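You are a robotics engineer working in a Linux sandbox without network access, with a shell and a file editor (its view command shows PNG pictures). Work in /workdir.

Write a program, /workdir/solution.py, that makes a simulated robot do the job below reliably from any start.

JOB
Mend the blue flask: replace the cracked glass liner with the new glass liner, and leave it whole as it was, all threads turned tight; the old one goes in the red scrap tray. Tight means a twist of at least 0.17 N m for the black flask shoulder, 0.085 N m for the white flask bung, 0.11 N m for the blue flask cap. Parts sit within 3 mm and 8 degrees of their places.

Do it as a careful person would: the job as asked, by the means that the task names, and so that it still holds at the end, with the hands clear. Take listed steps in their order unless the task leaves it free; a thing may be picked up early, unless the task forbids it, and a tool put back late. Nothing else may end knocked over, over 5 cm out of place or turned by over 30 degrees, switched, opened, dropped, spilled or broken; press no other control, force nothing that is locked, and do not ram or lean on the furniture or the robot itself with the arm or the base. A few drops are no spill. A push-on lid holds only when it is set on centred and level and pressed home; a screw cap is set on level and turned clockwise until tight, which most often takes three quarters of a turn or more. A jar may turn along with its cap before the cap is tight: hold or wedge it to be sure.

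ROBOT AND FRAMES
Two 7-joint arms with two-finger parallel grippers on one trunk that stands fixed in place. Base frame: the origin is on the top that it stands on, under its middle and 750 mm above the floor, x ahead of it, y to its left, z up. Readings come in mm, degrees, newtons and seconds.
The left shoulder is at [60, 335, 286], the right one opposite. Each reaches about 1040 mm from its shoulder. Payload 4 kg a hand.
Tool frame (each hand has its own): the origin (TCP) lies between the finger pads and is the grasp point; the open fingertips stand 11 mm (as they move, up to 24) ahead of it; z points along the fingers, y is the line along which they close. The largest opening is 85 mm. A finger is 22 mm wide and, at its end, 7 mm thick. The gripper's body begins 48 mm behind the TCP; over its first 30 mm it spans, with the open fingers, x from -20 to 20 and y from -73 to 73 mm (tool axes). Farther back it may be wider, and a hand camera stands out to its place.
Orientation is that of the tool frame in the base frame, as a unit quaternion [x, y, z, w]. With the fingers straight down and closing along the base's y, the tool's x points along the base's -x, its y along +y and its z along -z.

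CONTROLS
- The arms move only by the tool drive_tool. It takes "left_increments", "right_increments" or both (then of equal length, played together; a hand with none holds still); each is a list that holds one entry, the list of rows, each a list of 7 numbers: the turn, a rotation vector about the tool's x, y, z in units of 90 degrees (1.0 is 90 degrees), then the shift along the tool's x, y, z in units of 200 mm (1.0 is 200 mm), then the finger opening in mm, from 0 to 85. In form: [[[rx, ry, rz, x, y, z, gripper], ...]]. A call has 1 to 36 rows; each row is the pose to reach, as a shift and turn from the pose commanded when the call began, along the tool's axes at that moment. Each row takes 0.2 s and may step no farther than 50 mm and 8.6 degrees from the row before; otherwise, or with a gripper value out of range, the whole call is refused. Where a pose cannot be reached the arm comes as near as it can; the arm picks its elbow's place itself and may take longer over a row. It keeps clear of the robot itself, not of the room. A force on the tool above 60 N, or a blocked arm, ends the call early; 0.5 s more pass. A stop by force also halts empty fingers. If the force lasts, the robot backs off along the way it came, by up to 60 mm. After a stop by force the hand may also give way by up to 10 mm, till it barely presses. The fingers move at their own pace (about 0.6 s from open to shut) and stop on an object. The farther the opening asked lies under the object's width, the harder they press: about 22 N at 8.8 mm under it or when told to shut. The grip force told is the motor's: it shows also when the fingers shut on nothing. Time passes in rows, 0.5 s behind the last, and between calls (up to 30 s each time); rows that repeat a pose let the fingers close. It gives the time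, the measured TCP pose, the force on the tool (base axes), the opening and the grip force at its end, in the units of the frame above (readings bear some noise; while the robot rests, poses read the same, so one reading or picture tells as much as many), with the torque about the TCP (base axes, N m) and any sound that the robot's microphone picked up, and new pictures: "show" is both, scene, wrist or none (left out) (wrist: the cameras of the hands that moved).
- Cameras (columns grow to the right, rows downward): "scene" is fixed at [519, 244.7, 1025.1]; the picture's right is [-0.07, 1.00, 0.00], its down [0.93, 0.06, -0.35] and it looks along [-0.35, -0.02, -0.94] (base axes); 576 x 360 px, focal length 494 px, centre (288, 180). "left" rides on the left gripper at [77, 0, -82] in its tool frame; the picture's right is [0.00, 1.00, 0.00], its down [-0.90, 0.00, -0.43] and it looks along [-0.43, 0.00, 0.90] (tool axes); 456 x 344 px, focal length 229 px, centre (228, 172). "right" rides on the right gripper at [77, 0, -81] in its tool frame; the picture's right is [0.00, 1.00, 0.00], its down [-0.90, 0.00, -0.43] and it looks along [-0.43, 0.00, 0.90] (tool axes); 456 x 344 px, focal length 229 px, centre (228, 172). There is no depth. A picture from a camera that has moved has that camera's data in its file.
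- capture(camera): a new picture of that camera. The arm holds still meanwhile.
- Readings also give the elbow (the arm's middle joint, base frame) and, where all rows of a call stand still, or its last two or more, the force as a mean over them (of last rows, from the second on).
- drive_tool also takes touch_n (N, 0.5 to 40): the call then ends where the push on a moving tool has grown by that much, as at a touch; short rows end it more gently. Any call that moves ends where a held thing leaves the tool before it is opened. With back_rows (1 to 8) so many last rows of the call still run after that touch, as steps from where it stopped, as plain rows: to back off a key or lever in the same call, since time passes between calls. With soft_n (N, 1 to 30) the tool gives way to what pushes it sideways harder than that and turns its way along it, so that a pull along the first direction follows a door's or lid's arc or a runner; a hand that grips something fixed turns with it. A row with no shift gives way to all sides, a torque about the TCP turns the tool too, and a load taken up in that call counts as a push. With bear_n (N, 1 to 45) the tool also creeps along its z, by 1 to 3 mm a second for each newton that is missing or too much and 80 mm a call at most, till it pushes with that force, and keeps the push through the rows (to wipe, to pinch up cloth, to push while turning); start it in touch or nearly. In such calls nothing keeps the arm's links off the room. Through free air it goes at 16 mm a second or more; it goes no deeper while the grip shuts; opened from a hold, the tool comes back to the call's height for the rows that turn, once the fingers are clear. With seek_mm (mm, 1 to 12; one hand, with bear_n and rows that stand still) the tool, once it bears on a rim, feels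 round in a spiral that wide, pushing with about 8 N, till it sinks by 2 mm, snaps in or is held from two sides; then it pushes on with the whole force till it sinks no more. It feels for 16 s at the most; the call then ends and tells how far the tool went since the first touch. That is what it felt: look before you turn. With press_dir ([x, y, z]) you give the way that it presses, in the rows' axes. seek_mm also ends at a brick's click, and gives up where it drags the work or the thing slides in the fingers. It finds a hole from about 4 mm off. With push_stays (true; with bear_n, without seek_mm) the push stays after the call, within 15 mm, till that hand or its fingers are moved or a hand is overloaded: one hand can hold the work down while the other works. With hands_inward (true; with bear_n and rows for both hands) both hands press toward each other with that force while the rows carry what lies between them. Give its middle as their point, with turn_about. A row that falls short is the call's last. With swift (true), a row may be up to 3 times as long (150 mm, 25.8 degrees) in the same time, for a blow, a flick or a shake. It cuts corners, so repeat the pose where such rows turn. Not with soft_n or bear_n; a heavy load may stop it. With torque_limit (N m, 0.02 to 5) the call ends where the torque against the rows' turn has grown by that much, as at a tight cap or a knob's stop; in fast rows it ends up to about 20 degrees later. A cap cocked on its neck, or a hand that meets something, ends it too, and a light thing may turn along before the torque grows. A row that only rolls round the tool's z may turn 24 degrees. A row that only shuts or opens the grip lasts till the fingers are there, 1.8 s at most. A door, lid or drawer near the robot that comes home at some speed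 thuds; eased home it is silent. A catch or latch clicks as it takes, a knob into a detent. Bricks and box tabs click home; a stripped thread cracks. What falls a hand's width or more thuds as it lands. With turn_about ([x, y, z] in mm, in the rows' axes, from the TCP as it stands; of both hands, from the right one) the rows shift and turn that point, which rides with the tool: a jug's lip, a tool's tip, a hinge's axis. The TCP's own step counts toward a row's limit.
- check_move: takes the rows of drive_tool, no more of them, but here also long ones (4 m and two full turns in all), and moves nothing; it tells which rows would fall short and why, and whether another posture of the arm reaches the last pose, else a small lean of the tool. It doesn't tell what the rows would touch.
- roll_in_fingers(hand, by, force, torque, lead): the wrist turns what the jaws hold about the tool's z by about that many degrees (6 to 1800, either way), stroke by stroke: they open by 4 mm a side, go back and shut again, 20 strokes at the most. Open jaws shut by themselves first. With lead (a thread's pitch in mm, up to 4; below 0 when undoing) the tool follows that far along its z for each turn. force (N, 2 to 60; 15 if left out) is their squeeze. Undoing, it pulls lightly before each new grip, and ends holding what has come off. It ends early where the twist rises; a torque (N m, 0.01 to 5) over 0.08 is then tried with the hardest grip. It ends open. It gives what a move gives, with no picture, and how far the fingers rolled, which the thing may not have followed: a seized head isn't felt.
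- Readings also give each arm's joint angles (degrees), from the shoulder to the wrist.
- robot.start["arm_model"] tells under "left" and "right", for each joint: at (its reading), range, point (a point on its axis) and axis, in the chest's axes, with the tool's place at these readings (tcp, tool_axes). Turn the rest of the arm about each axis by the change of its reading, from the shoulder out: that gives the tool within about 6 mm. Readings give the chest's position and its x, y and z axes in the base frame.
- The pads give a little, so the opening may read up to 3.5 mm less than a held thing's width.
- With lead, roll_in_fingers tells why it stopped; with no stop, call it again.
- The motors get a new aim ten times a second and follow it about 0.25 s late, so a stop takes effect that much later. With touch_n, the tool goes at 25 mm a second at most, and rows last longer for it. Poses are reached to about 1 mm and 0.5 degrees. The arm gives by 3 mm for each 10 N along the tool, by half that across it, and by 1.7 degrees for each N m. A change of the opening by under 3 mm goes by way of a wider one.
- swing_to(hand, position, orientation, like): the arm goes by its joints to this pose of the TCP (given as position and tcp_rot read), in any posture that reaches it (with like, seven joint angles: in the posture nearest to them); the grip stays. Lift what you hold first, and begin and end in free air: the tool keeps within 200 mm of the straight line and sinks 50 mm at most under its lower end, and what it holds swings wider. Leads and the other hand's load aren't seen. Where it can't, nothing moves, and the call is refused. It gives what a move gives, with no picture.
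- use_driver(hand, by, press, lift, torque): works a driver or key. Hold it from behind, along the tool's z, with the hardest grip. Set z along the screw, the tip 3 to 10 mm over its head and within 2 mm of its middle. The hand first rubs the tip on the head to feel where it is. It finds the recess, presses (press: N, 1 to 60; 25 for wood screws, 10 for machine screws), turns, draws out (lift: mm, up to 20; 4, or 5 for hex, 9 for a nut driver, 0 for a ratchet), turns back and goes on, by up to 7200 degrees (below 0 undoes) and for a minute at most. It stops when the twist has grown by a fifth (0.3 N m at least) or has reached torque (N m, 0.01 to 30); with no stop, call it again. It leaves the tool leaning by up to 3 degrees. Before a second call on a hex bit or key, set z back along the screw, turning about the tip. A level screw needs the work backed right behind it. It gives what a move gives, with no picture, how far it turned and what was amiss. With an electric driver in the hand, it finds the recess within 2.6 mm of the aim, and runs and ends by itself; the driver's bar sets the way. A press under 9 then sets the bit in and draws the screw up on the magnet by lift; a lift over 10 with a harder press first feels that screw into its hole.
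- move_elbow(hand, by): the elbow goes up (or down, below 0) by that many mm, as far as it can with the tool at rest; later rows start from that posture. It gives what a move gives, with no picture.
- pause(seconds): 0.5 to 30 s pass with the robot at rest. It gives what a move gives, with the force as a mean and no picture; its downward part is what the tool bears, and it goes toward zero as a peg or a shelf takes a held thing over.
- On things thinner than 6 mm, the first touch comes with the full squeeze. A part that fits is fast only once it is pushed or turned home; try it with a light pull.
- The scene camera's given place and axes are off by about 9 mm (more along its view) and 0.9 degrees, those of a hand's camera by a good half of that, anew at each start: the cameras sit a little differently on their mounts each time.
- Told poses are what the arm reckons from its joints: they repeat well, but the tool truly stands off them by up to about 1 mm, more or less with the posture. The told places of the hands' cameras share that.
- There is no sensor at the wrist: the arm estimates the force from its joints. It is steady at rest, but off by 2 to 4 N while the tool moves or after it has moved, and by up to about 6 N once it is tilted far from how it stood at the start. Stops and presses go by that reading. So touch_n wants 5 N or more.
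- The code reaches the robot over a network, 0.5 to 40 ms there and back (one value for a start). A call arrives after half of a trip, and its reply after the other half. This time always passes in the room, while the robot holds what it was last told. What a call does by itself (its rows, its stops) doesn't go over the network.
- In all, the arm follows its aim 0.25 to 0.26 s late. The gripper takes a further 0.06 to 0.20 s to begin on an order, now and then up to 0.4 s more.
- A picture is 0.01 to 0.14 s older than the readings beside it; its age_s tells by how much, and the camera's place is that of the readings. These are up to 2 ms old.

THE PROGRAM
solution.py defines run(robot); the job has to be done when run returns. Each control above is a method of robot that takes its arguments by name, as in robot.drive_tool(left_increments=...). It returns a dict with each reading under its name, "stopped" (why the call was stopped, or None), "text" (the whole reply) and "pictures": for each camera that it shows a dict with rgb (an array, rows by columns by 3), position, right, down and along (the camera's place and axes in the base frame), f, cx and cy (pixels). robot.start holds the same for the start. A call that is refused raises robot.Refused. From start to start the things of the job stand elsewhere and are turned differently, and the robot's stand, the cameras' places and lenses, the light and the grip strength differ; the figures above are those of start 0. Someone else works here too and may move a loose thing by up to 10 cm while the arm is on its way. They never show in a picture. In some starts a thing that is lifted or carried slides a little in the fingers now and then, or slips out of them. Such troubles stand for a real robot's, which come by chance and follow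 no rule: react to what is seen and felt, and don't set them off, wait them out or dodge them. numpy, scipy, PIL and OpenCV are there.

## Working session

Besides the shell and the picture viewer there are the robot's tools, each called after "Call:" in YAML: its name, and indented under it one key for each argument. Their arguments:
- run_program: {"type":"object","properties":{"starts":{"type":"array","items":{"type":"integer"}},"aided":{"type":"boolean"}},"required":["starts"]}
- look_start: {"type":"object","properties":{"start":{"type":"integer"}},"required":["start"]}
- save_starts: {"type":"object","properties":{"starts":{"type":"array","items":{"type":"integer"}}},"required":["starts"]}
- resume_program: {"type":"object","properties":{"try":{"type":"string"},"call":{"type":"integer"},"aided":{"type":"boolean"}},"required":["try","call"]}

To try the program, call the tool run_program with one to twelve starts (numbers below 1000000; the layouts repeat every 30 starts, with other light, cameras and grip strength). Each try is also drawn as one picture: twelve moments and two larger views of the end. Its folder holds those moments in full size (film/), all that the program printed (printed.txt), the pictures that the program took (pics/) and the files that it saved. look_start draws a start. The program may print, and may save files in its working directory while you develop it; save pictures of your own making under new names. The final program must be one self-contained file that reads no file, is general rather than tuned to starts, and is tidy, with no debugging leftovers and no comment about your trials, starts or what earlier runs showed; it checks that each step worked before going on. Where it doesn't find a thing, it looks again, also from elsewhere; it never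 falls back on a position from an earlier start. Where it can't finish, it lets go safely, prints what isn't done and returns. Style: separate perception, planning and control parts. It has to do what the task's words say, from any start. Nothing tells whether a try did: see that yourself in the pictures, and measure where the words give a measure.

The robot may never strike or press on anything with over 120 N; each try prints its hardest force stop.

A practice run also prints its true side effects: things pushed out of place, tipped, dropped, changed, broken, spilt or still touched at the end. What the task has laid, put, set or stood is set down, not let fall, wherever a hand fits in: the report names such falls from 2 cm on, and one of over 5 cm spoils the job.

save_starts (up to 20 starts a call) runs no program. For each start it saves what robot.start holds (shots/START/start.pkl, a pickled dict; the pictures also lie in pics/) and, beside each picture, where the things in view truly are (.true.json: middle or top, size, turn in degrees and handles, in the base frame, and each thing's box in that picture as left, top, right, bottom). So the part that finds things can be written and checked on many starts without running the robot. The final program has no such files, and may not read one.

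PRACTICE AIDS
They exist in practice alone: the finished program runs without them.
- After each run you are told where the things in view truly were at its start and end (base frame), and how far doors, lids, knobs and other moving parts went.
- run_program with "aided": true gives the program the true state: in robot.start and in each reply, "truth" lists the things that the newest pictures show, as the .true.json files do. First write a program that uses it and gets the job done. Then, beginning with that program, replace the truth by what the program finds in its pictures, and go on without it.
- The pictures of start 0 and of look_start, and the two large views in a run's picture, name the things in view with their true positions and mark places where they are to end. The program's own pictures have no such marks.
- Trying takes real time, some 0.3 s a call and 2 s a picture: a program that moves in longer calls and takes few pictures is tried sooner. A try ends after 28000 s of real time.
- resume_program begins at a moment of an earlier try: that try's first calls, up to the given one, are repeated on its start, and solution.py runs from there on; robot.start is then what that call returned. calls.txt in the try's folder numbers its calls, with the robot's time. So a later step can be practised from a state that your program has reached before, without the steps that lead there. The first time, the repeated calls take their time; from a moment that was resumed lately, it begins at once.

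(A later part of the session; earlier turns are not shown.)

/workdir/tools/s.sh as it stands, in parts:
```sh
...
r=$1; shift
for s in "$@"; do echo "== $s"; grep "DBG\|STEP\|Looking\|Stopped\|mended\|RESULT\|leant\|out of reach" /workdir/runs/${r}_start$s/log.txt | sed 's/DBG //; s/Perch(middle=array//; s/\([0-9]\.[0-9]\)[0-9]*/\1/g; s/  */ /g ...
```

Call:
run_program:
  starts: [112,113,120,121,122,123,124,125,126,127,128,129]

```text
start 112: the program ran to its end; ended at 705 s after 335 calls; force stops 0; side effects: none; picture: runs/073_start112/film.png
truly, at the start (base frame, mm): new glass liner middle [223.0, -239.0, 75.0], turned -40.0 degrees; black flask shoulder middle [175.0, -100.0, 146.0], turned -90.0 degrees; blue flask cap middle [175.0, -100.0, 171.0], turned -90.0 degrees; scrap tray top [215.0, 142.0, 4.0], turned -63.0 degrees; flask leaflet middle [481.0, -115.0, 133.0], turned -81.0 degrees; blue flask case middle [175.0, -100.0, 69.0], turned -90.0 degrees
truly, at the end (base frame, mm): new glass liner middle [174.0, -99.0, 91.0], turned -45.0 degrees; green buffer ring middle [175.0, -99.0, 143.0], turned 74.0 degrees; yellow centring ring middle [174.0, -99.0, 153.0], turned -169.0 degrees; orange lip seal middle [175.0, -98.0, 164.0], turned -154.0 degrees; black flask shoulder middle [174.0, -99.0, 146.0], turned 55.0 degrees; blue flask cap middle [174.0, -99.0, 171.0], turned 55.0 degrees; cracked glass liner middle [219.0, 145.0, 79.0], turned 34.0 degrees; scrap tray top [215.0, 142.0, 4.0], turned -63.0 degrees; label feeder middle [246.0, 430.0, 38.0], turned -90.0 degrees
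The flask is mended.

start 113: the program ran to its end; ended at 662 s after 322 calls; force stops 0; side effects: none; picture: runs/073_start113/film.png
truly, at the start (base frame, mm): new glass liner middle [298.0, -244.0, 75.0], turned -154.0 degrees; black flask shoulder middle [175.0, -200.0, 146.0], turned -90.0 degrees; blue flask cap middle [175.0, -200.0, 171.0], turned -90.0 degrees; scrap tray top [171.0, 117.0, 4.0], turned -117.0 degrees; flask leaflet middle [511.0, -174.0, 133.0], turned -92.0 degrees
truly, at the end (base frame, mm): black flask shoulder middle [175.0, -200.0, 146.0], turned 52.0 degrees; blue flask cap middle [175.0, -200.0, 171.0], turned 52.0 degrees; cracked glass liner middle [171.0, 124.0, 79.0], turned -60.0 degrees; scrap tray top [171.0, 117.0, 4.0], turned -117.0 degrees; address label middle [206.0, 330.0, 75.0], turned -90.0 degrees
truly, parts that move: brown mailer right inner wall turns from 90 (shut) to 0 (open) degrees: 0 at the start, 0 to 0 on the way, 0 at the end
The flask is mended.

start 120: the program ran to its end; ended at 570 s after 271 calls; force stops 0; side effects: none; picture: runs/073_start120/film.png
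truly, at the start (base frame, mm): new glass liner middle [202.0, 464.0, 75.0], turned -29.0 degrees; black flask shoulder middle [175.0, 350.0, 146.0], turned 90.0 degrees; blue flask cap middle [175.0, 350.0, 171.0], turned 90.0 degrees; scrap tray top [153.0, 47.0, 4.0], turned 103.0 degrees; blue flask case middle [175.0, 350.0, 69.0], turned 90.0 degrees; red scrap tray middle [153.0, 47.0, 18.0], turned 103.0 degrees
truly, at the end (base frame, mm): new glass liner middle [174.0, 350.0, 91.0], turned -61.0 degrees; green buffer ring middle [173.0, 349.0, 143.0], turned 89.0 degrees; yellow centring ring middle [303.0, 157.0, 5.0], turned -45.0 degrees; orange lip seal middle [303.0, 156.0, 16.0], turned -45.0 degrees; black flask shoulder middle [253.0, 241.0, 26.0], turned 160.0 degrees; blue flask cap middle [253.0, 241.0, 51.0], turned 160.0 degrees; cracked glass liner middle [150.0, 46.0, 79.0], turned 49.0 degrees; scrap tray top [153.0, 47.0, 4.0], turned 103.0 degrees; red scrap tray middle [153.0, 47.0, 18.0], turned 103.0 degrees; blue flask case middle [174.0, 350.0, 69.0], turned 90.0 degrees; address label middle [144.0, -180.0, 75.0], turned 90.0 degrees; label feeder middle [104.0, -180.0, 38.0], turned 90.0 degrees
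truly, parts that move: brown mailer right outer wall turns from 90 (shut) to 0 (open) degrees: 0 at the start, 0 to 0 on the way, 0 at the end; brown mailer right front ear turns from 90 (shut) to 0 (open) degrees: -0 at the start, -0 to -0 on the way, -0 at the end; brown mailer right wall top turns from 90 (shut) to 0 (open) degrees: 0 at the start, 0 to 0 on the way, 0 at the end; brown mailer right inner wall turns from 90 (shut) to 0 (open) degrees: 0 at the start, 0 to 0 on the way, 0 at the end; brown mailer front wall turns from 90 (shut) to 0 (open) degrees: 0 at the start, 0 to 0 on the way, 0 at the end; brown mailer right back ear turns from 90 (shut) to 0 (open) degrees: 0 at the start, 0 to 0 on the way, 0 at the end; brown mailer back wall turns from 90 (shut) to 0 (open) degrees: -0 at the start, -0 to -0 on the way, -0 at the end
Stopped: the right arm is held up on its way: out of reach. Not done: put the upper rings back; put the top back; screw the shoulder tight; make sure that the cap is tight.

start 121: the program ran to its end; ended at 722 s after 342 calls; force stops 0; side effects: none; picture: runs/073_start121/film.png
truly, at the start (base frame, mm): new glass liner middle [76.0, -71.0, 75.0], turned -84.0 degrees; black flask shoulder middle [125.0, 50.0, 146.0], turned -90.0 degrees; blue flask cap middle [125.0, 50.0, 171.0], turned -90.0 degrees; scrap tray top [250.0, 355.0, 4.0], turned -124.0 degrees; flask leaflet middle [391.0, -32.0, 133.0], turned -97.0 degrees; mailer leaflet middle [488.0, 620.0, 133.0], turned -90.0 degrees
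truly, at the end (base frame, mm): yellow centring ring middle [126.0, 51.0, 153.0], turned -107.0 degrees; orange lip seal middle [126.0, 51.0, 164.0], turned -105.0 degrees; black flask shoulder middle [126.0, 51.0, 146.0], turned -123.0 degrees; blue flask cap middle [126.0, 51.0, 171.0], turned -123.0 degrees; cracked glass liner middle [249.0, 351.0, 79.0], turned -41.0 degrees; scrap tray top [250.0, 355.0, 4.0], turned -124.0 degrees; address label middle [155.0, 580.0, 75.0], turned -90.0 degrees; label feeder middle [196.0, 580.0, 38.0], turned -90.0 degrees
truly, parts that move: brown mailer right inner wall turns from 90 (shut) to 0 (open) degrees: 0 at the start, 0 to 0 on the way, 0 at the end
The flask is mended.

start 122: the program ran to its end; ended at 714 s after 335 calls; force stops 0; side effects: none; picture: runs/073_start122/film.png
truly, at the start (base frame, mm): new glass liner middle [298.0, -289.0, 75.0], turned -81.0 degrees; black flask shoulder middle [175.0, -100.0, 146.0], turned -90.0 degrees; blue flask cap middle [175.0, -100.0, 171.0], turned -90.0 degrees; scrap tray top [119.0, 154.0, 4.0], turned -95.0 degrees; flask leaflet middle [468.0, -111.0, 133.0], turned -92.0 degrees; blue flask case middle [175.0, -100.0, 69.0], turned -90.0 degrees
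truly, at the end (base frame, mm): black flask shoulder middle [176.0, -100.0, 146.0], turned 57.0 degrees; blue flask cap middle [176.0, -100.0, 171.0], turned 57.0 degrees; cracked glass liner middle [118.0, 157.0, 79.0], turned -111.0 degrees; label feeder middle [246.0, 430.0, 38.0], turned -90.0 degrees
Looking again: the cracked liner slipped out of the fingers.
The flask is mended.

start 123: the program ran to its end; ended at 675 s after 331 calls; force stops 0; side effects: none; picture: runs/073_start123/film.png
truly, at the start (base frame, mm): new glass liner middle [282.0, -441.0, 75.0], turned -116.0 degrees; black flask shoulder middle [175.0, -200.0, 146.0], turned -90.0 degrees; blue flask cap middle [175.0, -200.0, 171.0], turned -90.0 degrees; scrap tray top [225.0, 83.0, 4.0], turned -127.0 degrees; flask leaflet middle [478.0, -283.0, 133.0], turned -92.0 degrees
truly, at the end (base frame, mm): black flask shoulder middle [176.0, -201.0, 146.0], turned 49.0 degrees; blue flask cap middle [176.0, -201.0, 171.0], turned 49.0 degrees; cracked glass liner middle [224.0, 85.0, 79.0], turned -70.0 degrees; scrap tray top [225.0, 83.0, 4.0], turned -127.0 degrees; address label middle [205.0, 330.0, 75.0], turned -90.0 degrees
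truly, parts that move: brown mailer right inner wall turns from 90 (shut) to 0 (open) degrees: 0 at the start, 0 to 0 on the way, 0 at the end; brown mailer right outer wall turns from 90 (shut) to 0 (open) degrees: 0 at the start, 0 to 0 on the way, 0 at the end
The flask is mended.

start 124: the program ran to its end; ended at 604 s after 297 calls; force stops 0; side effects: none; picture: runs/073_start124/film.png
truly, at the start (base frame, mm): new glass liner middle [237.0, 519.0, 75.0], turned 88.0 degrees; black flask shoulder middle [175.0, 350.0, 146.0], turned 90.0 degrees; blue flask cap middle [175.0, 350.0, 171.0], turned 90.0 degrees; scrap tray top [257.0, 94.0, 4.0], turned 79.0 degrees; red scrap tray middle [257.0, 94.0, 18.0], turned 79.0 degrees; address label middle [144.0, -180.0, 75.0], turned 90.0 degrees; blue flask case middle [175.0, 350.0, 69.0], turned 90.0 degrees; label feeder middle [104.0, -180.0, 38.0], turned 90.0 degrees
truly, at the end (base frame, mm): new glass liner middle [174.0, 350.0, 91.0], turned 53.0 degrees; green buffer ring middle [174.0, 350.0, 143.0], turned 97.0 degrees; yellow centring ring middle [175.0, 351.0, 153.0], turned 7.0 degrees; orange lip seal middle [175.0, 351.0, 164.0], turned 6.0 degrees; black flask shoulder middle [290.0, 275.0, 26.0], turned 178.0 degrees; blue flask cap middle [290.0, 275.0, 51.0], turned 178.0 degrees; cracked glass liner middle [259.0, 92.0, 79.0], turned -66.0 degrees; scrap tray top [257.0, 94.0, 4.0], turned 79.0 degrees; blue flask case middle [174.0, 350.0, 69.0], turned 96.0 degrees; red scrap tray middle [257.0, 94.0, 18.0], turned 79.0 degrees; flask leaflet middle [-165.0, 380.0, 133.0], turned 87.0 degrees
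truly, parts that move: brown mailer right outer wall turns from 90 (shut) to 0 (open) degrees: 0 at the start, 0 to 0 on the way, 0 at the end; brown mailer right wall top turns from 90 (shut) to 0 (open) degrees: 0 at the start, 0 to 0 on the way, 0 at the end; brown mailer right inner wall turns from 90 (shut) to 0 (open) degrees: 0 at the start, 0 to 0 on the way, 0 at the end; brown mailer right back ear turns from 90 (shut) to 0 (open) degrees: 0 at the start, 0 to 0 on the way, 0 at the end; brown mailer right lid wing turns from 90 (shut) to 0 (open) degrees: 0 at the start, 0 to 0 on the way, 0 at the end; brown mailer back wall turns from 90 (shut) to 0 (open) degrees: -0 at the start, -0 to -0 on the way, -0 at the end; brown mailer right front ear turns from 90 (shut) to 0 (open) degrees: -0 at the start, -0 to -0 on the way, -0 at the end; brown mailer front wall turns from 90 (shut) to 0 (open) degrees: 0 at the start, 0 to 0 on the way, 0 at the end
Stopped: the right arm is held up on its way: out of reach. Not done: put the top back; screw the shoulder tight; make sure that the cap is tight.

start 125: the program ran to its end; ended at 595 s after 290 calls; force stops 0; side effects: none; picture: runs/073_start125/film.png
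truly, at the start (base frame, mm): new glass liner middle [279.0, -484.0, 75.0], turned -165.0 degrees; black flask shoulder middle [175.0, -200.0, 146.0], turned -90.0 degrees; blue flask cap middle [175.0, -200.0, 171.0], turned -90.0 degrees; scrap tray top [177.0, 97.0, 4.0], turned -80.0 degrees; flask leaflet middle [478.0, -88.0, 133.0], turned -104.0 degrees
truly, at the end (base frame, mm): new glass liner middle [175.0, -201.0, 91.0], turned -142.0 degrees; green buffer ring middle [174.0, -202.0, 143.0], turned -85.0 degrees; yellow centring ring middle [268.0, -107.0, 5.0], turned 61.0 degrees; orange lip seal middle [268.0, -106.0, 16.0], turned 60.0 degrees; black flask shoulder middle [76.0, -107.0, 26.0], turned -136.0 degrees; blue flask cap middle [76.0, -107.0, 51.0], turned -136.0 degrees; cracked glass liner middle [176.0, 99.0, 79.0], turned -34.0 degrees; blue flask case middle [175.0, -201.0, 69.0], turned -83.0 degrees; flask leaflet middle [478.0, -88.0, 133.0], turned -104.0 degrees; red scrap tray middle [177.0, 97.0, 18.0], turned -80.0 degrees; label feeder middle [246.0, 330.0, 38.0], turned -90.0 degrees; address label middle [205.0, 330.0, 75.0], turned -90.0 degrees
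truly, parts that move: brown mailer right back ear turns from 90 (shut) to 0 (open) degrees: 0 at the start, 0 to 0 on the way, 0 at the end; brown mailer right inner wall turns from 90 (shut) to 0 (open) degrees: 0 at the start, 0 to 0 on the way, 0 at the end; brown mailer right wall top turns from 90 (shut) to 0 (open) degrees: 0 at the start, 0 to 0 on the way, 0 at the end
Looking again: the cracked liner slipped out of the fingers.
Stopped: the left arm is held up on its way: out of reach. Not done: put the upper rings back; put the top back; screw the shoulder tight; make sure that the cap is tight.

start 126: the program ran to its end; ended at 741 s after 358 calls; force stops 0; side effects: none; picture: runs/073_start126/film.png
truly, at the start (base frame, mm): new glass liner middle [60.0, -207.0, 75.0], turned 74.0 degrees; black flask shoulder middle [125.0, 50.0, 146.0], turned -90.0 degrees; blue flask cap middle [125.0, 50.0, 171.0], turned -90.0 degrees; scrap tray top [238.0, 334.0, 4.0], turned -98.0 degrees; flask leaflet middle [471.0, 49.0, 133.0], turned -91.0 degrees; mailer leaflet middle [488.0, 620.0, 133.0], turned -90.0 degrees; blue flask case middle [125.0, 50.0, 69.0], turned -90.0 degrees; address label middle [155.0, 580.0, 75.0], turned -90.0 degrees; label feeder middle [196.0, 580.0, 38.0], turned -90.0 degrees; red scrap tray middle [238.0, 334.0, 18.0], turned -98.0 degrees
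truly, at the end (base frame, mm): black flask shoulder middle [126.0, 50.0, 146.0], turned 35.0 degrees; blue flask cap middle [126.0, 50.0, 171.0], turned 35.0 degrees; cracked glass liner middle [237.0, 330.0, 79.0], turned -36.0 degrees; scrap tray top [238.0, 334.0, 4.0], turned -98.0 degrees; label feeder middle [196.0, 580.0, 38.0], turned -90.0 degrees
Looking again: the buffer ring is not on the fingers.
The flask is mended.

start 127: the program ran to its end; ended at 750 s after 358 calls; force stops 0; side effects: none; picture: runs/073_start127/film.png
truly, at the start (base frame, mm): new glass liner middle [313.0, -210.0, 75.0], turned 177.0 degrees; black flask shoulder middle [175.0, -100.0, 146.0], turned -90.0 degrees; blue flask cap middle [175.0, -100.0, 171.0], turned -90.0 degrees; scrap tray top [233.0, 151.0, 4.0], turned -62.0 degrees; flask leaflet middle [513.0, 6.0, 133.0], turned -92.0 degrees
truly, at the end (base frame, mm): new glass liner middle [175.0, -99.0, 91.0], turned 163.0 degrees; black flask shoulder middle [174.0, -100.0, 146.0], turned 42.0 degrees; blue flask cap middle [174.0, -100.0, 171.0], turned 42.0 degrees; cracked glass liner middle [237.0, 151.0, 79.0], turned -141.0 degrees; scrap tray top [233.0, 151.0, 4.0], turned -62.0 degrees; address label middle [205.0, 430.0, 75.0], turned -90.0 degrees; label feeder middle [246.0, 430.0, 38.0], turned -90.0 degrees
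Looking again: the cracked liner slipped out of the fingers.
The flask is mended.

start 128: the program ran to its end; ended at 666 s after 326 calls; force stops 0; side effects: none; picture: runs/073_start128/film.png
truly, at the start (base frame, mm): new glass liner middle [58.0, 685.0, 75.0], turned 60.0 degrees; black flask shoulder middle [175.0, 650.0, 146.0], turned 90.0 degrees; blue flask cap middle [175.0, 650.0, 171.0], turned 90.0 degrees; scrap tray top [270.0, 355.0, 4.0], turned 115.0 degrees; blue flask case middle [175.0, 650.0, 69.0], turned 90.0 degrees; brown mailer right front ear middle [329.0, -107.0, 2.0], turned to -0.0 degrees (shut 90.0, open 0.0); brown mailer right inner wall middle [233.0, -19.0, 2.0], turned to 0.0 degrees (shut 90.0, open 0.0); address label middle [145.0, 120.0, 75.0], turned 90.0 degrees; brown mailer right wall top middle [233.0, -57.0, 2.0], turned to 0.0 degrees (shut 90.0, open 0.0); flask leaflet middle [-104.0, 533.0, 133.0], turned 89.0 degrees; brown mailer right outer wall middle [233.0, -96.0, 2.0], turned to 0.0 degrees (shut 90.0, open 0.0); brown mailer front wall middle [330.0, -230.0, 2.0], turned to 0.0 degrees (shut 90.0, open 0.0); label feeder middle [104.0, 120.0, 38.0], turned 90.0 degrees; brown mailer right back ear middle [137.0, -107.0, 2.0], turned to 0.0 degrees (shut 90.0, open 0.0); brown mailer middle [233.0, -230.0, 2.0], turned 90.0 degrees
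truly, at the end (base frame, mm): black flask shoulder middle [175.0, 650.0, 146.0], turned -114.0 degrees; blue flask cap middle [175.0, 650.0, 171.0], turned -114.0 degrees; cracked glass liner middle [268.0, 354.0, 79.0], turned 22.0 degrees; scrap tray top [270.0, 355.0, 4.0], turned 115.0 degrees; blue flask case middle [175.0, 650.0, 69.0], turned 106.0 degrees; red stopper box middle [215.0, -570.0, 14.0], turned 174.0 degrees; yellow seal pack middle [85.0, -560.0, 9.0], turned -173.0 degrees
truly, parts that move: brown mailer right front ear turns from 90 (shut) to 0 (open) degrees: -0 at the start, -0 to -0 on the way, -0 at the end; brown mailer right inner wall turns from 90 (shut) to 0 (open) degrees: 0 at the start, 0 to 0 on the way, 0 at the end; brown mailer right wall top turns from 90 (shut) to 0 (open) degrees: 0 at the start, 0 to 0 on the way, 0 at the end; brown mailer right outer wall turns from 90 (shut) to 0 (open) degrees: 0 at the start, 0 to 0 on the way, 0 at the end; brown mailer front wall turns from 90 (shut) to 0 (open) degrees: 0 at the start, 0 to 0 on the way, 0 at the end; brown mailer right back ear turns from 90 (shut) to 0 (open) degrees: 0 at the start, 0 to 0 on the way, 0 at the end; brown mailer left inner wall turns from 90 (shut) to 0 (open) degrees: 0 at the start, 0 to 0 on the way, 0 at the end; brown mailer left outer wall turns from 90 (shut) to 0 (open) degrees: 0 at the start, 0 to 0 on the way, 0 at the end
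Looking again: the cracked liner slipped out of the fingers.
The flask is mended.

start 129: the program ran to its end; ended at 719 s after 322 calls; force stops 0; side effects: none; picture: runs/073_start129/film.png
truly, at the start (base frame, mm): new glass liner middle [113.0, 182.0, 75.0], turned 68.0 degrees; black flask shoulder middle [175.0, -50.0, 146.0], turned 90.0 degrees; blue flask cap middle [175.0, -50.0, 171.0], turned 90.0 degrees; scrap tray top [256.0, -294.0, 4.0], turned 93.0 degrees; red scrap tray middle [256.0, -294.0, 18.0], turned 93.0 degrees; blue flask case middle [175.0, -50.0, 69.0], turned 90.0 degrees
truly, at the end (base frame, mm): yellow centring ring middle [173.0, -50.0, 153.0], turned -146.0 degrees; orange lip seal middle [173.0, -50.0, 164.0], turned -147.0 degrees; black flask shoulder middle [174.0, -50.0, 146.0], turned -130.0 degrees; blue flask cap middle [174.0, -50.0, 171.0], turned -130.0 degrees; cracked glass liner middle [255.0, -298.0, 79.0], turned -155.0 degrees; scrap tray top [256.0, -294.0, 4.0], turned 93.0 degrees; address label middle [144.0, -580.0, 75.0], turned 90.0 degrees; label feeder middle [104.0, -580.0, 38.0], turned 90.0 degrees
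The flask is mended.
```

```bash
cd /workdir; for s in 120 124 125; do echo "=== $s"; n=$(grep -n "out of reach" runs/073_start$s/log.txt | head -1 | cut -d: -f1); grep -c "out of reach" runs/073_start$s/log.txt; tail -42 runs/073_start$s/log.txt | sed 's/ F=\[[^]]*\]//; s/  */ /g; s/hand out of reach, approached as far as the arm can//' | cut -c1-200; done
```

```text
=== 120
22
#233 [523.6] r n=19 p=[174.4, 351.2, 234.4] yaw=-220 tilt=1.9 w=56.0 e=[139, 34, 479] 
#234 look right 
#235 [528.3] r n=19 p=[174.2, 351.3, 234.3] yaw=-169 tilt=2.0 w=56.0 e=[140, 35, 479] 
#236 look right 
#237 [533.0] r n=19 p=[174.4, 351.1, 234.6] yaw=-120 tilt=2.0 w=56.0 e=[147, 34, 477] 
#238 look right 
DBG neck [174.39580617 351.43312806]
#239 [534.0] r n=1 p=[174.3, 351.1, 234.5] yaw=-120 tilt=2.0 w=56.0 e=[147, 34, 477] 
#240 [540.1] r n=27 p=[302.3, 156.3, 234.8] yaw=-246 tilt=0.2 w=56.0 e=[178, -120, 631] 
#241 [541.0] r n=2 p=[302.2, 156.4, 234.7] yaw=-246 tilt=0.1 w=56.0 e=[178, -120, 631] 
#242 look right 
#243 [542.9] r n=6 p=[302.5, 156.9, 65.4] yaw=-246 tilt=0.1 w=56.0 e=[208, -64, 576] 
#244 look right 
DBG hover the pair of upper rings [302.3 157.5] None
#245 [543.9] r n=2 p=[301.8, 157.4, 55.4] yaw=-246 tilt=0.1 w=56.0 e=[210, -60, 571] 
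#246 [545.8] r n=7 {'touch_n': 7.0} p=[301.6, 156.9, 23.0] yaw=-246 tilt=0.1 w=56.0 e=[214, -47, 556] 
#247 [546.8] r n=2 p=[302.6, 157.4, 24.8] yaw=-246 tilt=0.2 w=56.0 e=[215, -48, 556] 
#248 [547.9] r n=1 p=[302.4, 157.2, 24.9] yaw=-246 tilt=0.1 w=40.0 e=[215, -48, 556] 
#249 [548.9] r n=1 p=[302.4, 157.2, 24.8] yaw=-246 tilt=0.1 w=55.6 e=[215, -48, 556] 
#250 [549.8] r n=2 p=[302.3, 157.7, 57.0] yaw=-246 tilt=0.1 w=55.6 e=[208, -60, 573] 
#251 [553.7] r n=16 p=[301.2, 158.0, 56.4] yaw=18 tilt=0.4 w=55.6 e=[4, 86, 292] right : row 13 (row 13: joint 7 at its end (1 is at the sho
#252 [554.7] move_r n=0 {'by': 279.56882526879167} p=[301.3, 158.0, 56.7] yaw=18 tilt=0.3 w=55.6 e=[1, 86, 314] right : row 1
#253 [555.5] r n=5 p=[301.3, 157.9, 56.4] yaw=18 tilt=0.4 w=55.6 e=[0, 86, 313] right : row 1 (row 1: joint 7 at its end (1 is at the shoul
#254 [556.3] move_r n=0 {'by': 258.5941554186394} p=[301.1, 157.9, 56.3] yaw=18 tilt=0.4 w=55.6 e=[0, 85, 319] right : row 1
#255 [557.1] r n=5 p=[301.3, 157.9, 56.4] yaw=18 tilt=0.4 w=55.6 e=[0, 84, 320] right : row 1 (row 1: joint 7 at its end (1 is at the shoul
#256 [557.9] move_r n=0 {'by': 251.49415541863937} p=[301.3, 157.9, 56.4] yaw=18 tilt=0.4 w=55.6 e=[0, 85, 318] right : row 1
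#257 [558.6] r n=5 p=[300.0, 158.4, 56.9] yaw=18 tilt=0.4 w=55.6 e=[0, 86, 315] right : row 1 (row 1: joint 7 at its end (1 is at the shoul
#258 [559.5] move_r n=0 {'by': 257.1056423147105} p=[299.9, 157.9, 55.7] yaw=18 tilt=0.4 w=55.6 e=[0, 85, 319] right : row 1
#259 [560.2] r n=5 p=[300.0, 157.9, 55.7] yaw=18 tilt=0.4 w=55.6 e=[-1, 85, 319] right : row 1 (row 1: joint 7 at its end (1 is at the shoul
#260 [561.1] move_r n=0 {'by': 252.4760168873064} p=[300.0, 157.9, 55.7] yaw=18 tilt=0.4 w=55.6 e=[-1, 85, 319] right : row 1
#261 [561.8] r n=1 p=[300.1, 157.9, 55.7] yaw=18 tilt=0.4 w=55.6 e=[-1, 85, 319] 
#262 [563.0] r n=36 p=[298.3, 157.4, 127.3] yaw=19 tilt=0.2 w=55.6 e=[10, 84, 334] right : row 3 (row 3: joint 7 at its end (1 is at the shoul
#263 [563.8] move_r n=0 {'by': 268.75910591665297} p=[298.2, 157.5, 127.3] yaw=19 tilt=0.2 w=55.6 e=[10, 84, 334] right : row 1
#264 [564.8] r n=36 p=[298.0, 155.1, 187.0] yaw=19 tilt=0.2 w=55.6 e=[26, 83, 357] right : row 2 (row 2: joint 6, 7 at its end (1 is at the sh
#265 [565.6] move_r n=0 {'by': 266.0760782663847} p=[298.2, 155.1, 186.7] yaw=19 tilt=0.2 w=55.6 e=[26, 84, 356] right : row 1
#266 [566.4] r n=36 p=[298.4, 153.3, 206.2] yaw=19 tilt=0.3 w=55.6 e=[26, 79, 376] right : row 1 (row 1: joint 6, 7 at its end (1 is at the sh
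#267 [567.2] move_r n=0 {'by': 252.11266471575323} p=[298.5, 153.4, 205.9] yaw=19 tilt=0.2 w=55.6 e=[26, 79, 376] right : row 1
#268 [568.0] r n=36 p=[297.9, 151.2, 228.3] yaw=20 tilt=0.6 w=55.6 e=[25, 74, 397] right : row 1 (row 1: joint 6, 7 at its end (1 is at the sh
#269 [568.8] move_r n=0 {'by': 237.9277081792793} p=[298.1, 151.0, 228.3] yaw=20 tilt=0.5 w=55.6 e=[25, 74, 397] right : row 1
#270 [569.6] r n=35 p=[299.1, 148.5, 246.7] yaw=20 tilt=0.8 w=56.0 e=[26, 69, 416] right : row 1 (row 1: joint 6, 7 at its end (1 is at the sh
#271 [570.4] move_r n=0 {'by': 223.68172088405402} p=[299.0, 148.5, 246.2] yaw=20 tilt=0.8 w=55.6 e=[27, 69, 414] right : row 1
Stopped: the right arm is held up on its way: out of reach. Not done: put the upper rings back; put the top back; screw the shoulder tight; make sure that the cap is tight.
=== 124
11
#260 [556.4] r n=7 {'touch_n': 7.0} p=[98.6, 132.8, 24.5] yaw=-65 tilt=0.2 w=56.3 e=[209, -51, 563] 
#261 [557.3] r n=2 p=[99.5, 133.4, 24.5] yaw=-65 tilt=0.2 w=56.3 e=[209, -49, 563] 
#262 [558.2] r n=1 p=[99.5, 132.9, 23.9] yaw=-65 tilt=0.3 w=40.3 e=[211, -52, 563] 
#263 [559.5] r n=4 p=[99.2, 133.2, 54.0] yaw=-65 tilt=0.3 w=40.3 e=[210, -68, 578] 
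#264 [565.0] r n=24 p=[175.9, 350.6, 234.5] yaw=-110 tilt=1.9 w=40.3 e=[151, 34, 473] 
#265 [566.1] r n=3 p=[175.7, 350.5, 193.2] yaw=-110 tilt=0.1 w=40.3 e=[157, 37, 465] 
#266 [567.0] r n=2 p=[175.5, 350.6, 193.3] yaw=-110 tilt=0.1 w=40.3 e=[157, 37, 465] 
#267 [568.1] r n=2 p=[175.0, 350.6, 193.6] yaw=-110 tilt=0.4 w=40.3 e=[155, 41, 459] 
#268 [571.9] r n=15 {'touch_n': 7.0} p=[175.0, 350.7, 171.4] yaw=-110 tilt=0.3 w=40.3 e=[162, 36, 463] STOP the force on the tool changed by as much 
DBG seals 171.4
#269 [572.8] r n=1 p=[175.0, 350.7, 171.2] yaw=-110 tilt=0.3 w=56.3 e=[162, 36, 463] 
#270 [573.9] r n=3 p=[174.7, 350.2, 214.4] yaw=-110 tilt=0.8 w=56.3 e=[152, 37, 469] 
#271 [575.0] r n=1 p=[174.7, 350.2, 214.4] yaw=-110 tilt=0.8 w=27.5 e=[152, 37, 469] 
#272 [579.6] r n=19 p=[174.3, 350.9, 235.1] yaw=-110 tilt=1.7 w=27.5 e=[148, 37, 473] 
#273 [580.8] r n=2 p=[174.4, 350.8, 204.9] yaw=-110 tilt=0.1 w=27.5 e=[149, 42, 460] 
#274 [583.1] r n=8 {'touch_n': 10.0} p=[174.7, 351.0, 192.6] yaw=-110 tilt=0.4 w=27.5 e=[155, 37, 468] STOP the force on the tool changed by as much 
DBG press 27.0 169.1 169.0
#275 [584.2] r n=3 p=[175.2, 351.3, 214.5] yaw=-110 tilt=0.6 w=27.5 e=[149, 41, 464] 
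STEP 8 put the top back after call 275
#276 [585.4] r n=1 p=[175.3, 351.3, 214.4] yaw=-110 tilt=0.6 w=80.0 e=[149, 41, 464] 
#277 [586.4] r n=19 p=[174.8, 350.9, 217.3] yaw=-110 tilt=0.6 w=80.0 e=[147, 41, 462] right : row 1 (row 1: the arm would meet the other arm; sho
#278 [587.2] move_r n=0 {'by': 8.883214280036668} p=[174.9, 350.9, 217.2] yaw=-110 tilt=0.6 w=80.0 e=[147, 41, 462] 
#279 [588.1] r n=19 p=[174.9, 350.9, 217.2] yaw=-110 tilt=0.6 w=80.0 e=[147, 41, 462] right : row 1 (row 1: the arm would meet the other arm; sho
#280 [589.0] move_r n=0 {'by': 8.831500081306785} p=[174.9, 350.9, 217.2] yaw=-110 tilt=0.6 w=80.0 e=[147, 41, 462] 
#281 [589.9] r n=19 p=[174.9, 350.9, 217.2] yaw=-110 tilt=0.6 w=80.0 e=[147, 41, 462] right : row 1 (row 1: the arm would meet the other arm; sho
#282 [590.7] move_r n=0 {'by': 8.831500081306785} p=[174.9, 350.9, 217.2] yaw=-110 tilt=0.6 w=80.0 e=[147, 41, 462] 
#283 [591.7] r n=19 p=[174.9, 350.9, 217.2] yaw=-110 tilt=0.6 w=80.0 e=[147, 41, 462] right : row 1 (row 1: the arm would meet the other arm; sho
#284 [592.5] move_r n=0 {'by': 8.831500081306785} p=[174.9, 350.9, 217.2] yaw=-110 tilt=0.6 w=80.0 e=[147, 41, 462] 
#285 [593.5] r n=19 p=[174.9, 350.9, 217.2] yaw=-110 tilt=0.6 w=80.0 e=[147, 41, 462] right : row 1 (row 1: the arm would meet the other arm; sho
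#286 [594.3] move_r n=0 {'by': 8.831500081306785} p=[174.9, 350.9, 217.2] yaw=-110 tilt=0.6 w=80.0 e=[147, 41, 462] 
#287 [595.0] r n=1 p=[174.9, 350.9, 217.2] yaw=-110 tilt=0.6 w=80.0 e=[147, 41, 462] 
#288 [596.0] r n=36 p=[174.9, 350.9, 217.2] yaw=-110 tilt=0.6 w=80.0 e=[147, 41, 462] right : row 1 (row 1: the arm would meet the other arm; sho
#289 [596.8] move_r n=0 {'by': 8.831500081306785} p=[174.9, 350.9, 217.2] yaw=-110 tilt=0.6 w=80.0 e=[147, 41, 462] 
#290 [597.8] r n=36 p=[174.9, 350.9, 217.2] yaw=-110 tilt=0.6 w=80.0 e=[147, 41, 462] right : row 1 (row 1: the arm would meet the other arm; sho
#291 [598.6] move_r n=0 {'by': 8.831500081306785} p=[174.9, 350.9, 217.2] yaw=-110 tilt=0.6 w=80.0 e=[147, 41, 462] 
#292 [599.6] r n=36 p=[174.9, 350.9, 217.2] yaw=-110 tilt=0.6 w=80.0 e=[147, 41, 462] right : row 1 (row 1: the arm would meet the other arm; sho
#293 [600.4] move_r n=0 {'by': 8.831500081306785} p=[174.9, 350.9, 217.2] yaw=-110 tilt=0.6 w=80.0 e=[147, 41, 462] 
#294 [601.4] r n=36 p=[174.9, 350.9, 217.2] yaw=-110 tilt=0.6 w=80.0 e=[147, 41, 462] right : row 1 (row 1: the arm would meet the other arm; sho
#295 [602.2] move_r n=0 {'by': 8.831500081306785} p=[174.9, 350.9, 217.2] yaw=-110 tilt=0.6 w=80.0 e=[147, 41, 462] 
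#296 [603.2] r n=36 p=[174.9, 350.9, 217.2] yaw=-110 tilt=0.6 w=80.0 e=[147, 41, 462] right : row 1 (row 1: the arm would meet the other arm; sho
#297 [604.0] move_r n=0 {'by': 8.831500081306785} p=[174.9, 350.9, 217.2] yaw=-110 tilt=0.6 w=80.0 e=[147, 41, 462] 
Stopped: the right arm is held up on its way: out of reach. Not done: put the top back; screw the shoulder tight; make sure that the cap is tight.
=== 125
34
#250 [557.4] move_l n=0 {'by': 167.51975262031374} p=[268.0, -106.6, 55.9] yaw=-15 tilt=0.1 w=56.2 e=[-32, -52, 434] left : row 1
#251 [558.4] l n=2 p=[268.0, -106.6, 55.8] yaw=-15 tilt=0.1 w=56.2 e=[-32, -52, 434] 
#252 [559.2] move_l n=0 {'by': 167.4242758858369} p=[268.0, -106.6, 55.8] yaw=-15 tilt=0.1 w=56.2 e=[-32, -52, 434] left : row 1
#253 [561.1] l n=7 {'touch_n': 7.0} p=[268.2, -106.5, 23.4] yaw=-15 tilt=0.1 w=56.2 e=[-29, -59, 418] 
#254 [562.8] l n=1 p=[268.5, -106.6, 23.8] yaw=-15 tilt=0.0 w=39.2 e=[-29, -59, 418] 
#255 [564.1] l n=4 p=[268.2, -107.1, 53.8] yaw=-15 tilt=0.0 w=39.2 e=[-33, -53, 433] 
#256 [564.9] move_l n=0 {'by': 167.428990256325} p=[268.2, -107.3, 53.9] yaw=-15 tilt=0.0 w=39.2 e=[-33, -53, 435] left : row 1
#257 [565.7] l n=31 p=[268.2, -107.3, 57.2] yaw=-15 tilt=0.0 w=39.2 e=[-33, -52, 437] left : row 1 (row 1: the arm would meet the robot's body; s
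#258 [566.5] move_l n=0 {'by': 165.85693352871135} p=[268.3, -107.2, 56.9] yaw=-15 tilt=0.0 w=39.2 e=[-33, -52, 437] left : row 1
#259 [567.2] l n=32 p=[268.4, -107.0, 59.0] yaw=-15 tilt=0.0 w=39.2 e=[-33, -51, 437] left : row 1 (row 1: the arm would meet the robot's body; s
#260 [568.1] move_l n=0 {'by': 165.93167625551644} p=[268.4, -107.0, 58.9] yaw=-15 tilt=0.0 w=39.2 e=[-33, -51, 437] left : row 1
#261 [568.8] l n=32 p=[268.4, -107.0, 58.9] yaw=-15 tilt=0.0 w=39.2 e=[-33, -51, 437] left : row 1 (row 1: the arm would meet the robot's body; s
#262 [569.6] move_l n=0 {'by': 165.88220359116883} p=[268.4, -107.0, 58.9] yaw=-15 tilt=0.0 w=39.2 e=[-33, -51, 437] left : row 1
#263 [570.4] l n=32 p=[268.4, -107.0, 58.9] yaw=-15 tilt=0.0 w=39.2 e=[-33, -51, 437] left : row 1 (row 1: the arm would meet the robot's body; s
#264 [571.2] move_l n=0 {'by': 165.88220359116883} p=[268.4, -107.0, 58.9] yaw=-15 tilt=0.0 w=39.2 e=[-33, -51, 437] left : row 1
#265 [571.9] l n=32 p=[268.4, -107.0, 58.9] yaw=-15 tilt=0.0 w=39.2 e=[-33, -51, 437] left : row 1 (row 1: the arm would meet the robot's body; s
#266 [572.8] move_l n=0 {'by': 165.88220359116883} p=[268.4, -107.0, 58.9] yaw=-15 tilt=0.0 w=39.2 e=[-33, -51, 437] left : row 1
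#267 [573.5] l n=19 p=[268.4, -107.0, 58.9] yaw=-15 tilt=0.0 w=39.2 e=[-33, -51, 437] left : row 1 (row 1: the arm would meet the robot's body; s
#268 [574.3] move_l n=0 {'by': 165.88220359116883} p=[268.4, -107.0, 58.9] yaw=-15 tilt=0.0 w=39.2 e=[-33, -51, 437] left : row 1
#269 [575.0] l n=19 p=[268.4, -107.0, 58.9] yaw=-15 tilt=0.0 w=39.2 e=[-33, -51, 437] left : row 1 (row 1: the arm would meet the robot's body; s
#270 [575.9] move_l n=0 {'by': 165.88220359116883} p=[268.4, -107.0, 58.9] yaw=-15 tilt=0.0 w=39.2 e=[-33, -51, 437] left : row 1
#271 [576.6] l n=19 p=[268.4, -107.0, 58.9] yaw=-15 tilt=0.0 w=39.2 e=[-33, -51, 437] left : row 1 (row 1: the arm would meet the robot's body; s
#272 [577.4] move_l n=0 {'by': 165.88220359116883} p=[268.4, -107.0, 58.9] yaw=-15 tilt=0.0 w=39.2 e=[-33, -51, 437] left : row 1
#273 [578.1] l n=19 p=[268.4, -107.0, 58.9] yaw=-15 tilt=0.0 w=39.2 e=[-33, -51, 437] left : row 1 (row 1: the arm would meet the robot's body; s
#274 [579.0] move_l n=0 {'by': 165.88220359116883} p=[268.4, -107.0, 58.9] yaw=-15 tilt=0.0 w=39.2 e=[-33, -51, 437] left : row 1
#275 [579.7] l n=19 p=[268.4, -107.0, 58.9] yaw=-15 tilt=0.0 w=39.2 e=[-33, -51, 437] left : row 1 (row 1: the arm would meet the robot's body; s
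#276 [580.5] move_l n=0 {'by': 165.88220359116883} p=[268.4, -107.0, 58.9] yaw=-15 tilt=0.0 w=39.2 e=[-33, -51, 437] left : row 1
#277 [582.9] l n=8 {'touch_n': 7.0} p=[268.5, -106.4, 23.8] yaw=-15 tilt=0.0 w=39.2 e=[-29, -58, 420] STOP the force on the tool changed by as much 
#278 [583.8] l n=2 p=[268.0, -107.4, 27.7] yaw=-15 tilt=0.1 w=39.2 e=[-30, -58, 422] 
#279 [585.5] l n=5 {'touch_n': 7.0} p=[267.9, -107.3, 23.7] yaw=-15 tilt=0.0 w=39.2 e=[-30, -58, 420] STOP the force on the tool changed by as much 
#280 [586.7] l n=1 p=[267.9, -107.3, 23.7] yaw=-15 tilt=0.0 w=56.5 e=[-30, -58, 420] 
#281 [587.4] l n=36 p=[268.1, -108.0, 54.7] yaw=-15 tilt=0.2 w=56.5 e=[-34, -53, 433] left : row 1 (row 1: the arm would meet the robot's body; s
#282 [588.2] move_l n=0 {'by': 168.6198274765435} p=[268.3, -107.7, 54.3] yaw=-15 tilt=0.0 w=56.5 e=[-34, -53, 432] left : row 1
#283 [589.0] l n=36 p=[268.3, -107.7, 54.4] yaw=-15 tilt=0.0 w=56.5 e=[-34, -53, 432] left : row 1 (row 1: the arm would meet the robot's body; s
#284 [589.8] move_l n=0 {'by': 169.2762015504809} p=[268.3, -107.7, 54.4] yaw=-15 tilt=0.0 w=56.5 e=[-34, -53, 432] left : row 1
#285 [590.6] l n=36 p=[268.3, -107.7, 54.4] yaw=-15 tilt=0.0 w=56.5 e=[-34, -53, 432] left : row 1 (row 1: the arm would meet the robot's body; s
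#286 [591.4] move_l n=0 {'by': 169.2762015504809} p=[268.3, -107.7, 54.4] yaw=-15 tilt=0.0 w=56.5 e=[-34, -53, 432] left : row 1
#287 [592.1] l n=36 p=[268.3, -107.7, 54.4] yaw=-15 tilt=0.0 w=56.5 e=[-34, -53, 432] left : row 1 (row 1: the arm would meet the robot's body; s
#288 [593.0] move_l n=0 {'by': 169.2762015504809} p=[268.3, -107.7, 54.4] yaw=-15 tilt=0.0 w=56.5 e=[-34, -53, 432] left : row 1
#289 [593.7] l n=36 p=[268.3, -107.7, 54.4] yaw=-15 tilt=0.0 w=56.5 e=[-34, -53, 432] left : row 1 (row 1: the arm would meet the robot's body; s
#290 [594.5] move_l n=0 {'by': 169.2762015504809} p=[268.3, -107.7, 54.4] yaw=-15 tilt=0.0 w=56.5 e=[-34, -53, 432] left : row 1
Stopped: the left arm is held up on its way: out of reach. Not done: put the upper rings back; put the top back; screw the shoulder tight; make sure that the cap is tight.
```

```bash
cd /workdir; for s in 122 125 127 128; do echo "=== $s"; grep -B7 -A3 "Looking again" runs/073_start$s/log.txt | sed 's/  */ /g' | cut -c1-200; done
```

```text
=== 122
#126 [299.2] swingl n=0 p=[166.7, 564.7, 450.9] yaw=-115 tilt=0.1 F=[0.1, 2.2, 0.9] w=56.4 e=[-29, 325, 697] [-7, -12, 43, 87, 9, 101, -13] 
#127 [300.3] r n=1 p=[170.0, -566.1, 449.8] yaw=-245 tilt=0.1 F=[1.4, 1.9, 0.0] w=55.9 e=[-22, -325, 699] [-8, -11, 43, 87, 8, 101, -12] 
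#128 [306.3] r n=27 p=[176.0, -98.0, 234.9] yaw=-117 tilt=0.0 F=[-2.4, 0.8, -0.2] w=55.9 e=[56, -339, 707] 
#129 [307.2] r n=2 p=[176.3, -98.1, 215.8] yaw=-117 tilt=0.0 F=[-0.4, 0.3, 2.8] w=55.9 e=[68, -331, 707] 
#130 [309.7] r n=10 {'touch_n': 7.0} p=[176.3, -97.9, 167.9] yaw=-117 tilt=0.0 F=[-1.7, 1.6, 1.6] w=55.9 e=[98, -302, 704] 
#131 [310.8] r n=1 p=[176.2, -97.9, 167.9] yaw=-117 tilt=0.0 F=[-1.9, 1.1, 1.6] w=33.1 e=[98, -302, 704] 
#132 [312.6] r n=15 p=[175.7, -98.5, 227.6] yaw=-117 tilt=0.0 F=[-0.3, 0.6, 0.9] w=0.0 e=[61, -337, 706] STOP the held thing left the tool; the comman 
Looking again: the cracked liner slipped out of the fingers.
#133 [314.1] r n=1 p=[175.6, -98.5, 226.6] yaw=-117 tilt=0.0 F=[0.4, 0.8, 0.5] w=56.8 e=[61, -337, 706] 
#134 [315.0] r n=2 p=[175.6, -98.8, 234.5] yaw=-117 tilt=0.1 F=[-0.7, 0.4, -0.6] w=56.8 e=[56, -341, 706] 
#135 [315.7] r n=1 p=[175.6, -98.7, 234.5] yaw=-117 tilt=0.0 F=[-0.8, 0.4, -0.9] w=56.8 e=[56, -341, 706] 
=== 125
STEP 4 put the cracked liner in the scrap tray after call 130
#131 [297.2] l n=1 p=[277.7, -288.5, 235.1] yaw=-211 tilt=0.1 F=[-0.5, 1.0, 0.1] w=56.9 e=[182, 9, 530] 
#132 [301.6] l n=19 p=[175.5, -201.0, 235.5] yaw=-258 tilt=0.2 F=[-0.6, -0.3, -1.7] w=56.9 e=[145, 102, 628] 
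#133 [302.5] l n=2 p=[175.6, -201.2, 214.9] yaw=-258 tilt=0.1 F=[-0.1, 1.9, -0.6] w=56.9 e=[147, 96, 624] 
#134 [305.0] l n=10 {'touch_n': 7.0} p=[174.9, -201.3, 166.8] yaw=-258 tilt=0.1 F=[-0.4, 2.3, 0.0] w=56.5 e=[153, 81, 613] 
#135 [306.7] l n=1 p=[174.9, -201.4, 166.9] yaw=-258 tilt=0.3 F=[-0.6, 2.3, 0.2] w=33.5 e=[153, 81, 613] 
#136 [308.5] l n=15 p=[175.4, -200.6, 229.0] yaw=-258 tilt=0.2 F=[-1.4, 0.9, -1.7] w=0.0 e=[148, 101, 627] STOP the held thing left the tool; the comman 
Looking again: the cracked liner slipped out of the fingers.
#137 [309.8] l n=1 p=[175.4, -200.5, 228.2] yaw=-258 tilt=0.2 F=[-1.9, 0.5, -2.4] w=56.2 e=[149, 100, 627] 
#138 [310.8] l n=2 p=[175.6, -200.4, 234.3] yaw=-258 tilt=0.2 F=[-1.2, 1.0, -1.5] w=56.2 e=[148, 102, 628] 
#139 [311.5] l n=1 p=[175.6, -200.4, 234.0] yaw=-258 tilt=0.2 F=[-1.2, 0.9, -1.7] w=56.2 e=[149, 101, 628] 
=== 127
#133 [315.1] r n=20 p=[176.1, -100.7, 233.9] yaw=-117 tilt=0.5 F=[-0.7, 0.6, -1.9] w=56.8 e=[-130, -139, 610] 
#134 [317.6] move_r n=0 {'by': 96.37062339739794} p=[176.3, -101.2, 233.4] yaw=-117 tilt=0.3 F=[-0.8, 0.4, -0.5] w=56.8 e=[3, -308, 702] 
#135 [318.5] r n=2 p=[176.6, -101.1, 213.3] yaw=-117 tilt=0.5 F=[-0.6, 0.1, 0.3] w=56.5 e=[33, -311, 706] 
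#136 [319.5] r n=2 p=[176.9, -101.2, 215.4] yaw=-117 tilt=0.2 F=[-1.5, -0.2, 0.1] w=56.8 e=[16, -304, 703] 
#137 [322.0] r n=10 {'touch_n': 7.0} p=[176.9, -101.8, 166.6] yaw=-116 tilt=0.3 F=[-1.2, -0.4, -0.6] w=56.5 e=[14, -256, 697] 
#138 [323.6] r n=1 p=[176.7, -102.0, 166.6] yaw=-116 tilt=0.3 F=[-1.7, -0.4, -0.1] w=34.0 e=[14, -256, 697] 
#139 [325.6] r n=15 p=[176.7, -101.2, 232.3] yaw=-116 tilt=0.6 F=[-0.5, 0.5, 0.2] w=0.0 e=[119, -369, 700] STOP the held thing left the tool; the comman 
Looking again: the cracked liner slipped out of the fingers.
#140 [326.7] r n=1 p=[176.8, -101.2, 232.4] yaw=-116 tilt=0.6 F=[-0.9, 1.0, -0.5] w=56.0 e=[119, -369, 700] 
#141 [327.6] r n=2 p=[176.8, -101.9, 235.1] yaw=-116 tilt=0.3 F=[-1.1, 1.0, -0.3] w=56.0 e=[118, -369, 701] 
#142 [328.4] r n=1 p=[176.8, -101.9, 235.0] yaw=-116 tilt=0.3 F=[-1.6, 1.2, -0.3] w=56.0 e=[118, -368, 701] 
=== 128
STEP 4 put the cracked liner in the scrap tray after call 113
#114 [252.5] l n=1 p=[193.6, 827.7, 235.4] yaw=-75 tilt=0.2 F=[0.4, 1.6, 0.5] w=57.0 e=[35, 569, 631] 
#115 [256.8] l n=19 p=[176.5, 650.4, 234.4] yaw=-110 tilt=0.3 F=[1.6, 2.8, -0.2] w=57.0 e=[26, 418, 696] 
#116 [257.8] l n=2 p=[176.4, 650.6, 214.5] yaw=-110 tilt=0.3 F=[-0.2, -0.1, 2.3] w=57.0 e=[19, 434, 692] 
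#117 [260.3] l n=10 {'touch_n': 7.0} p=[176.5, 650.1, 166.5] yaw=-110 tilt=0.3 F=[1.1, -1.0, 1.7] w=57.0 e=[16, 471, 680] 
#118 [261.9] l n=1 p=[176.4, 650.0, 166.6] yaw=-110 tilt=0.3 F=[1.3, -0.2, 1.9] w=34.0 e=[16, 471, 680] 
#119 [264.0] l n=15 p=[176.8, 649.7, 243.6] yaw=-110 tilt=0.3 F=[3.1, 2.1, 2.9] w=0.0 e=[27, 414, 697] STOP the held thing left the tool; the comman 
Looking again: the cracked liner slipped out of the fingers.
#120 [265.1] l n=1 p=[176.7, 650.0, 242.6] yaw=-110 tilt=0.3 F=[2.2, 2.2, 0.8] w=55.5 e=[26, 415, 696] 
#121 [266.0] l n=2 p=[176.7, 650.0, 242.7] yaw=-110 tilt=0.3 F=[2.4, 2.8, 0.5] w=55.5 e=[26, 415, 696] 
#122 [266.7] l n=1 p=[176.7, 650.0, 242.7] yaw=-110 tilt=0.3 F=[1.9, 2.8, 0.9] w=55.5 e=[26, 415, 696] 
```

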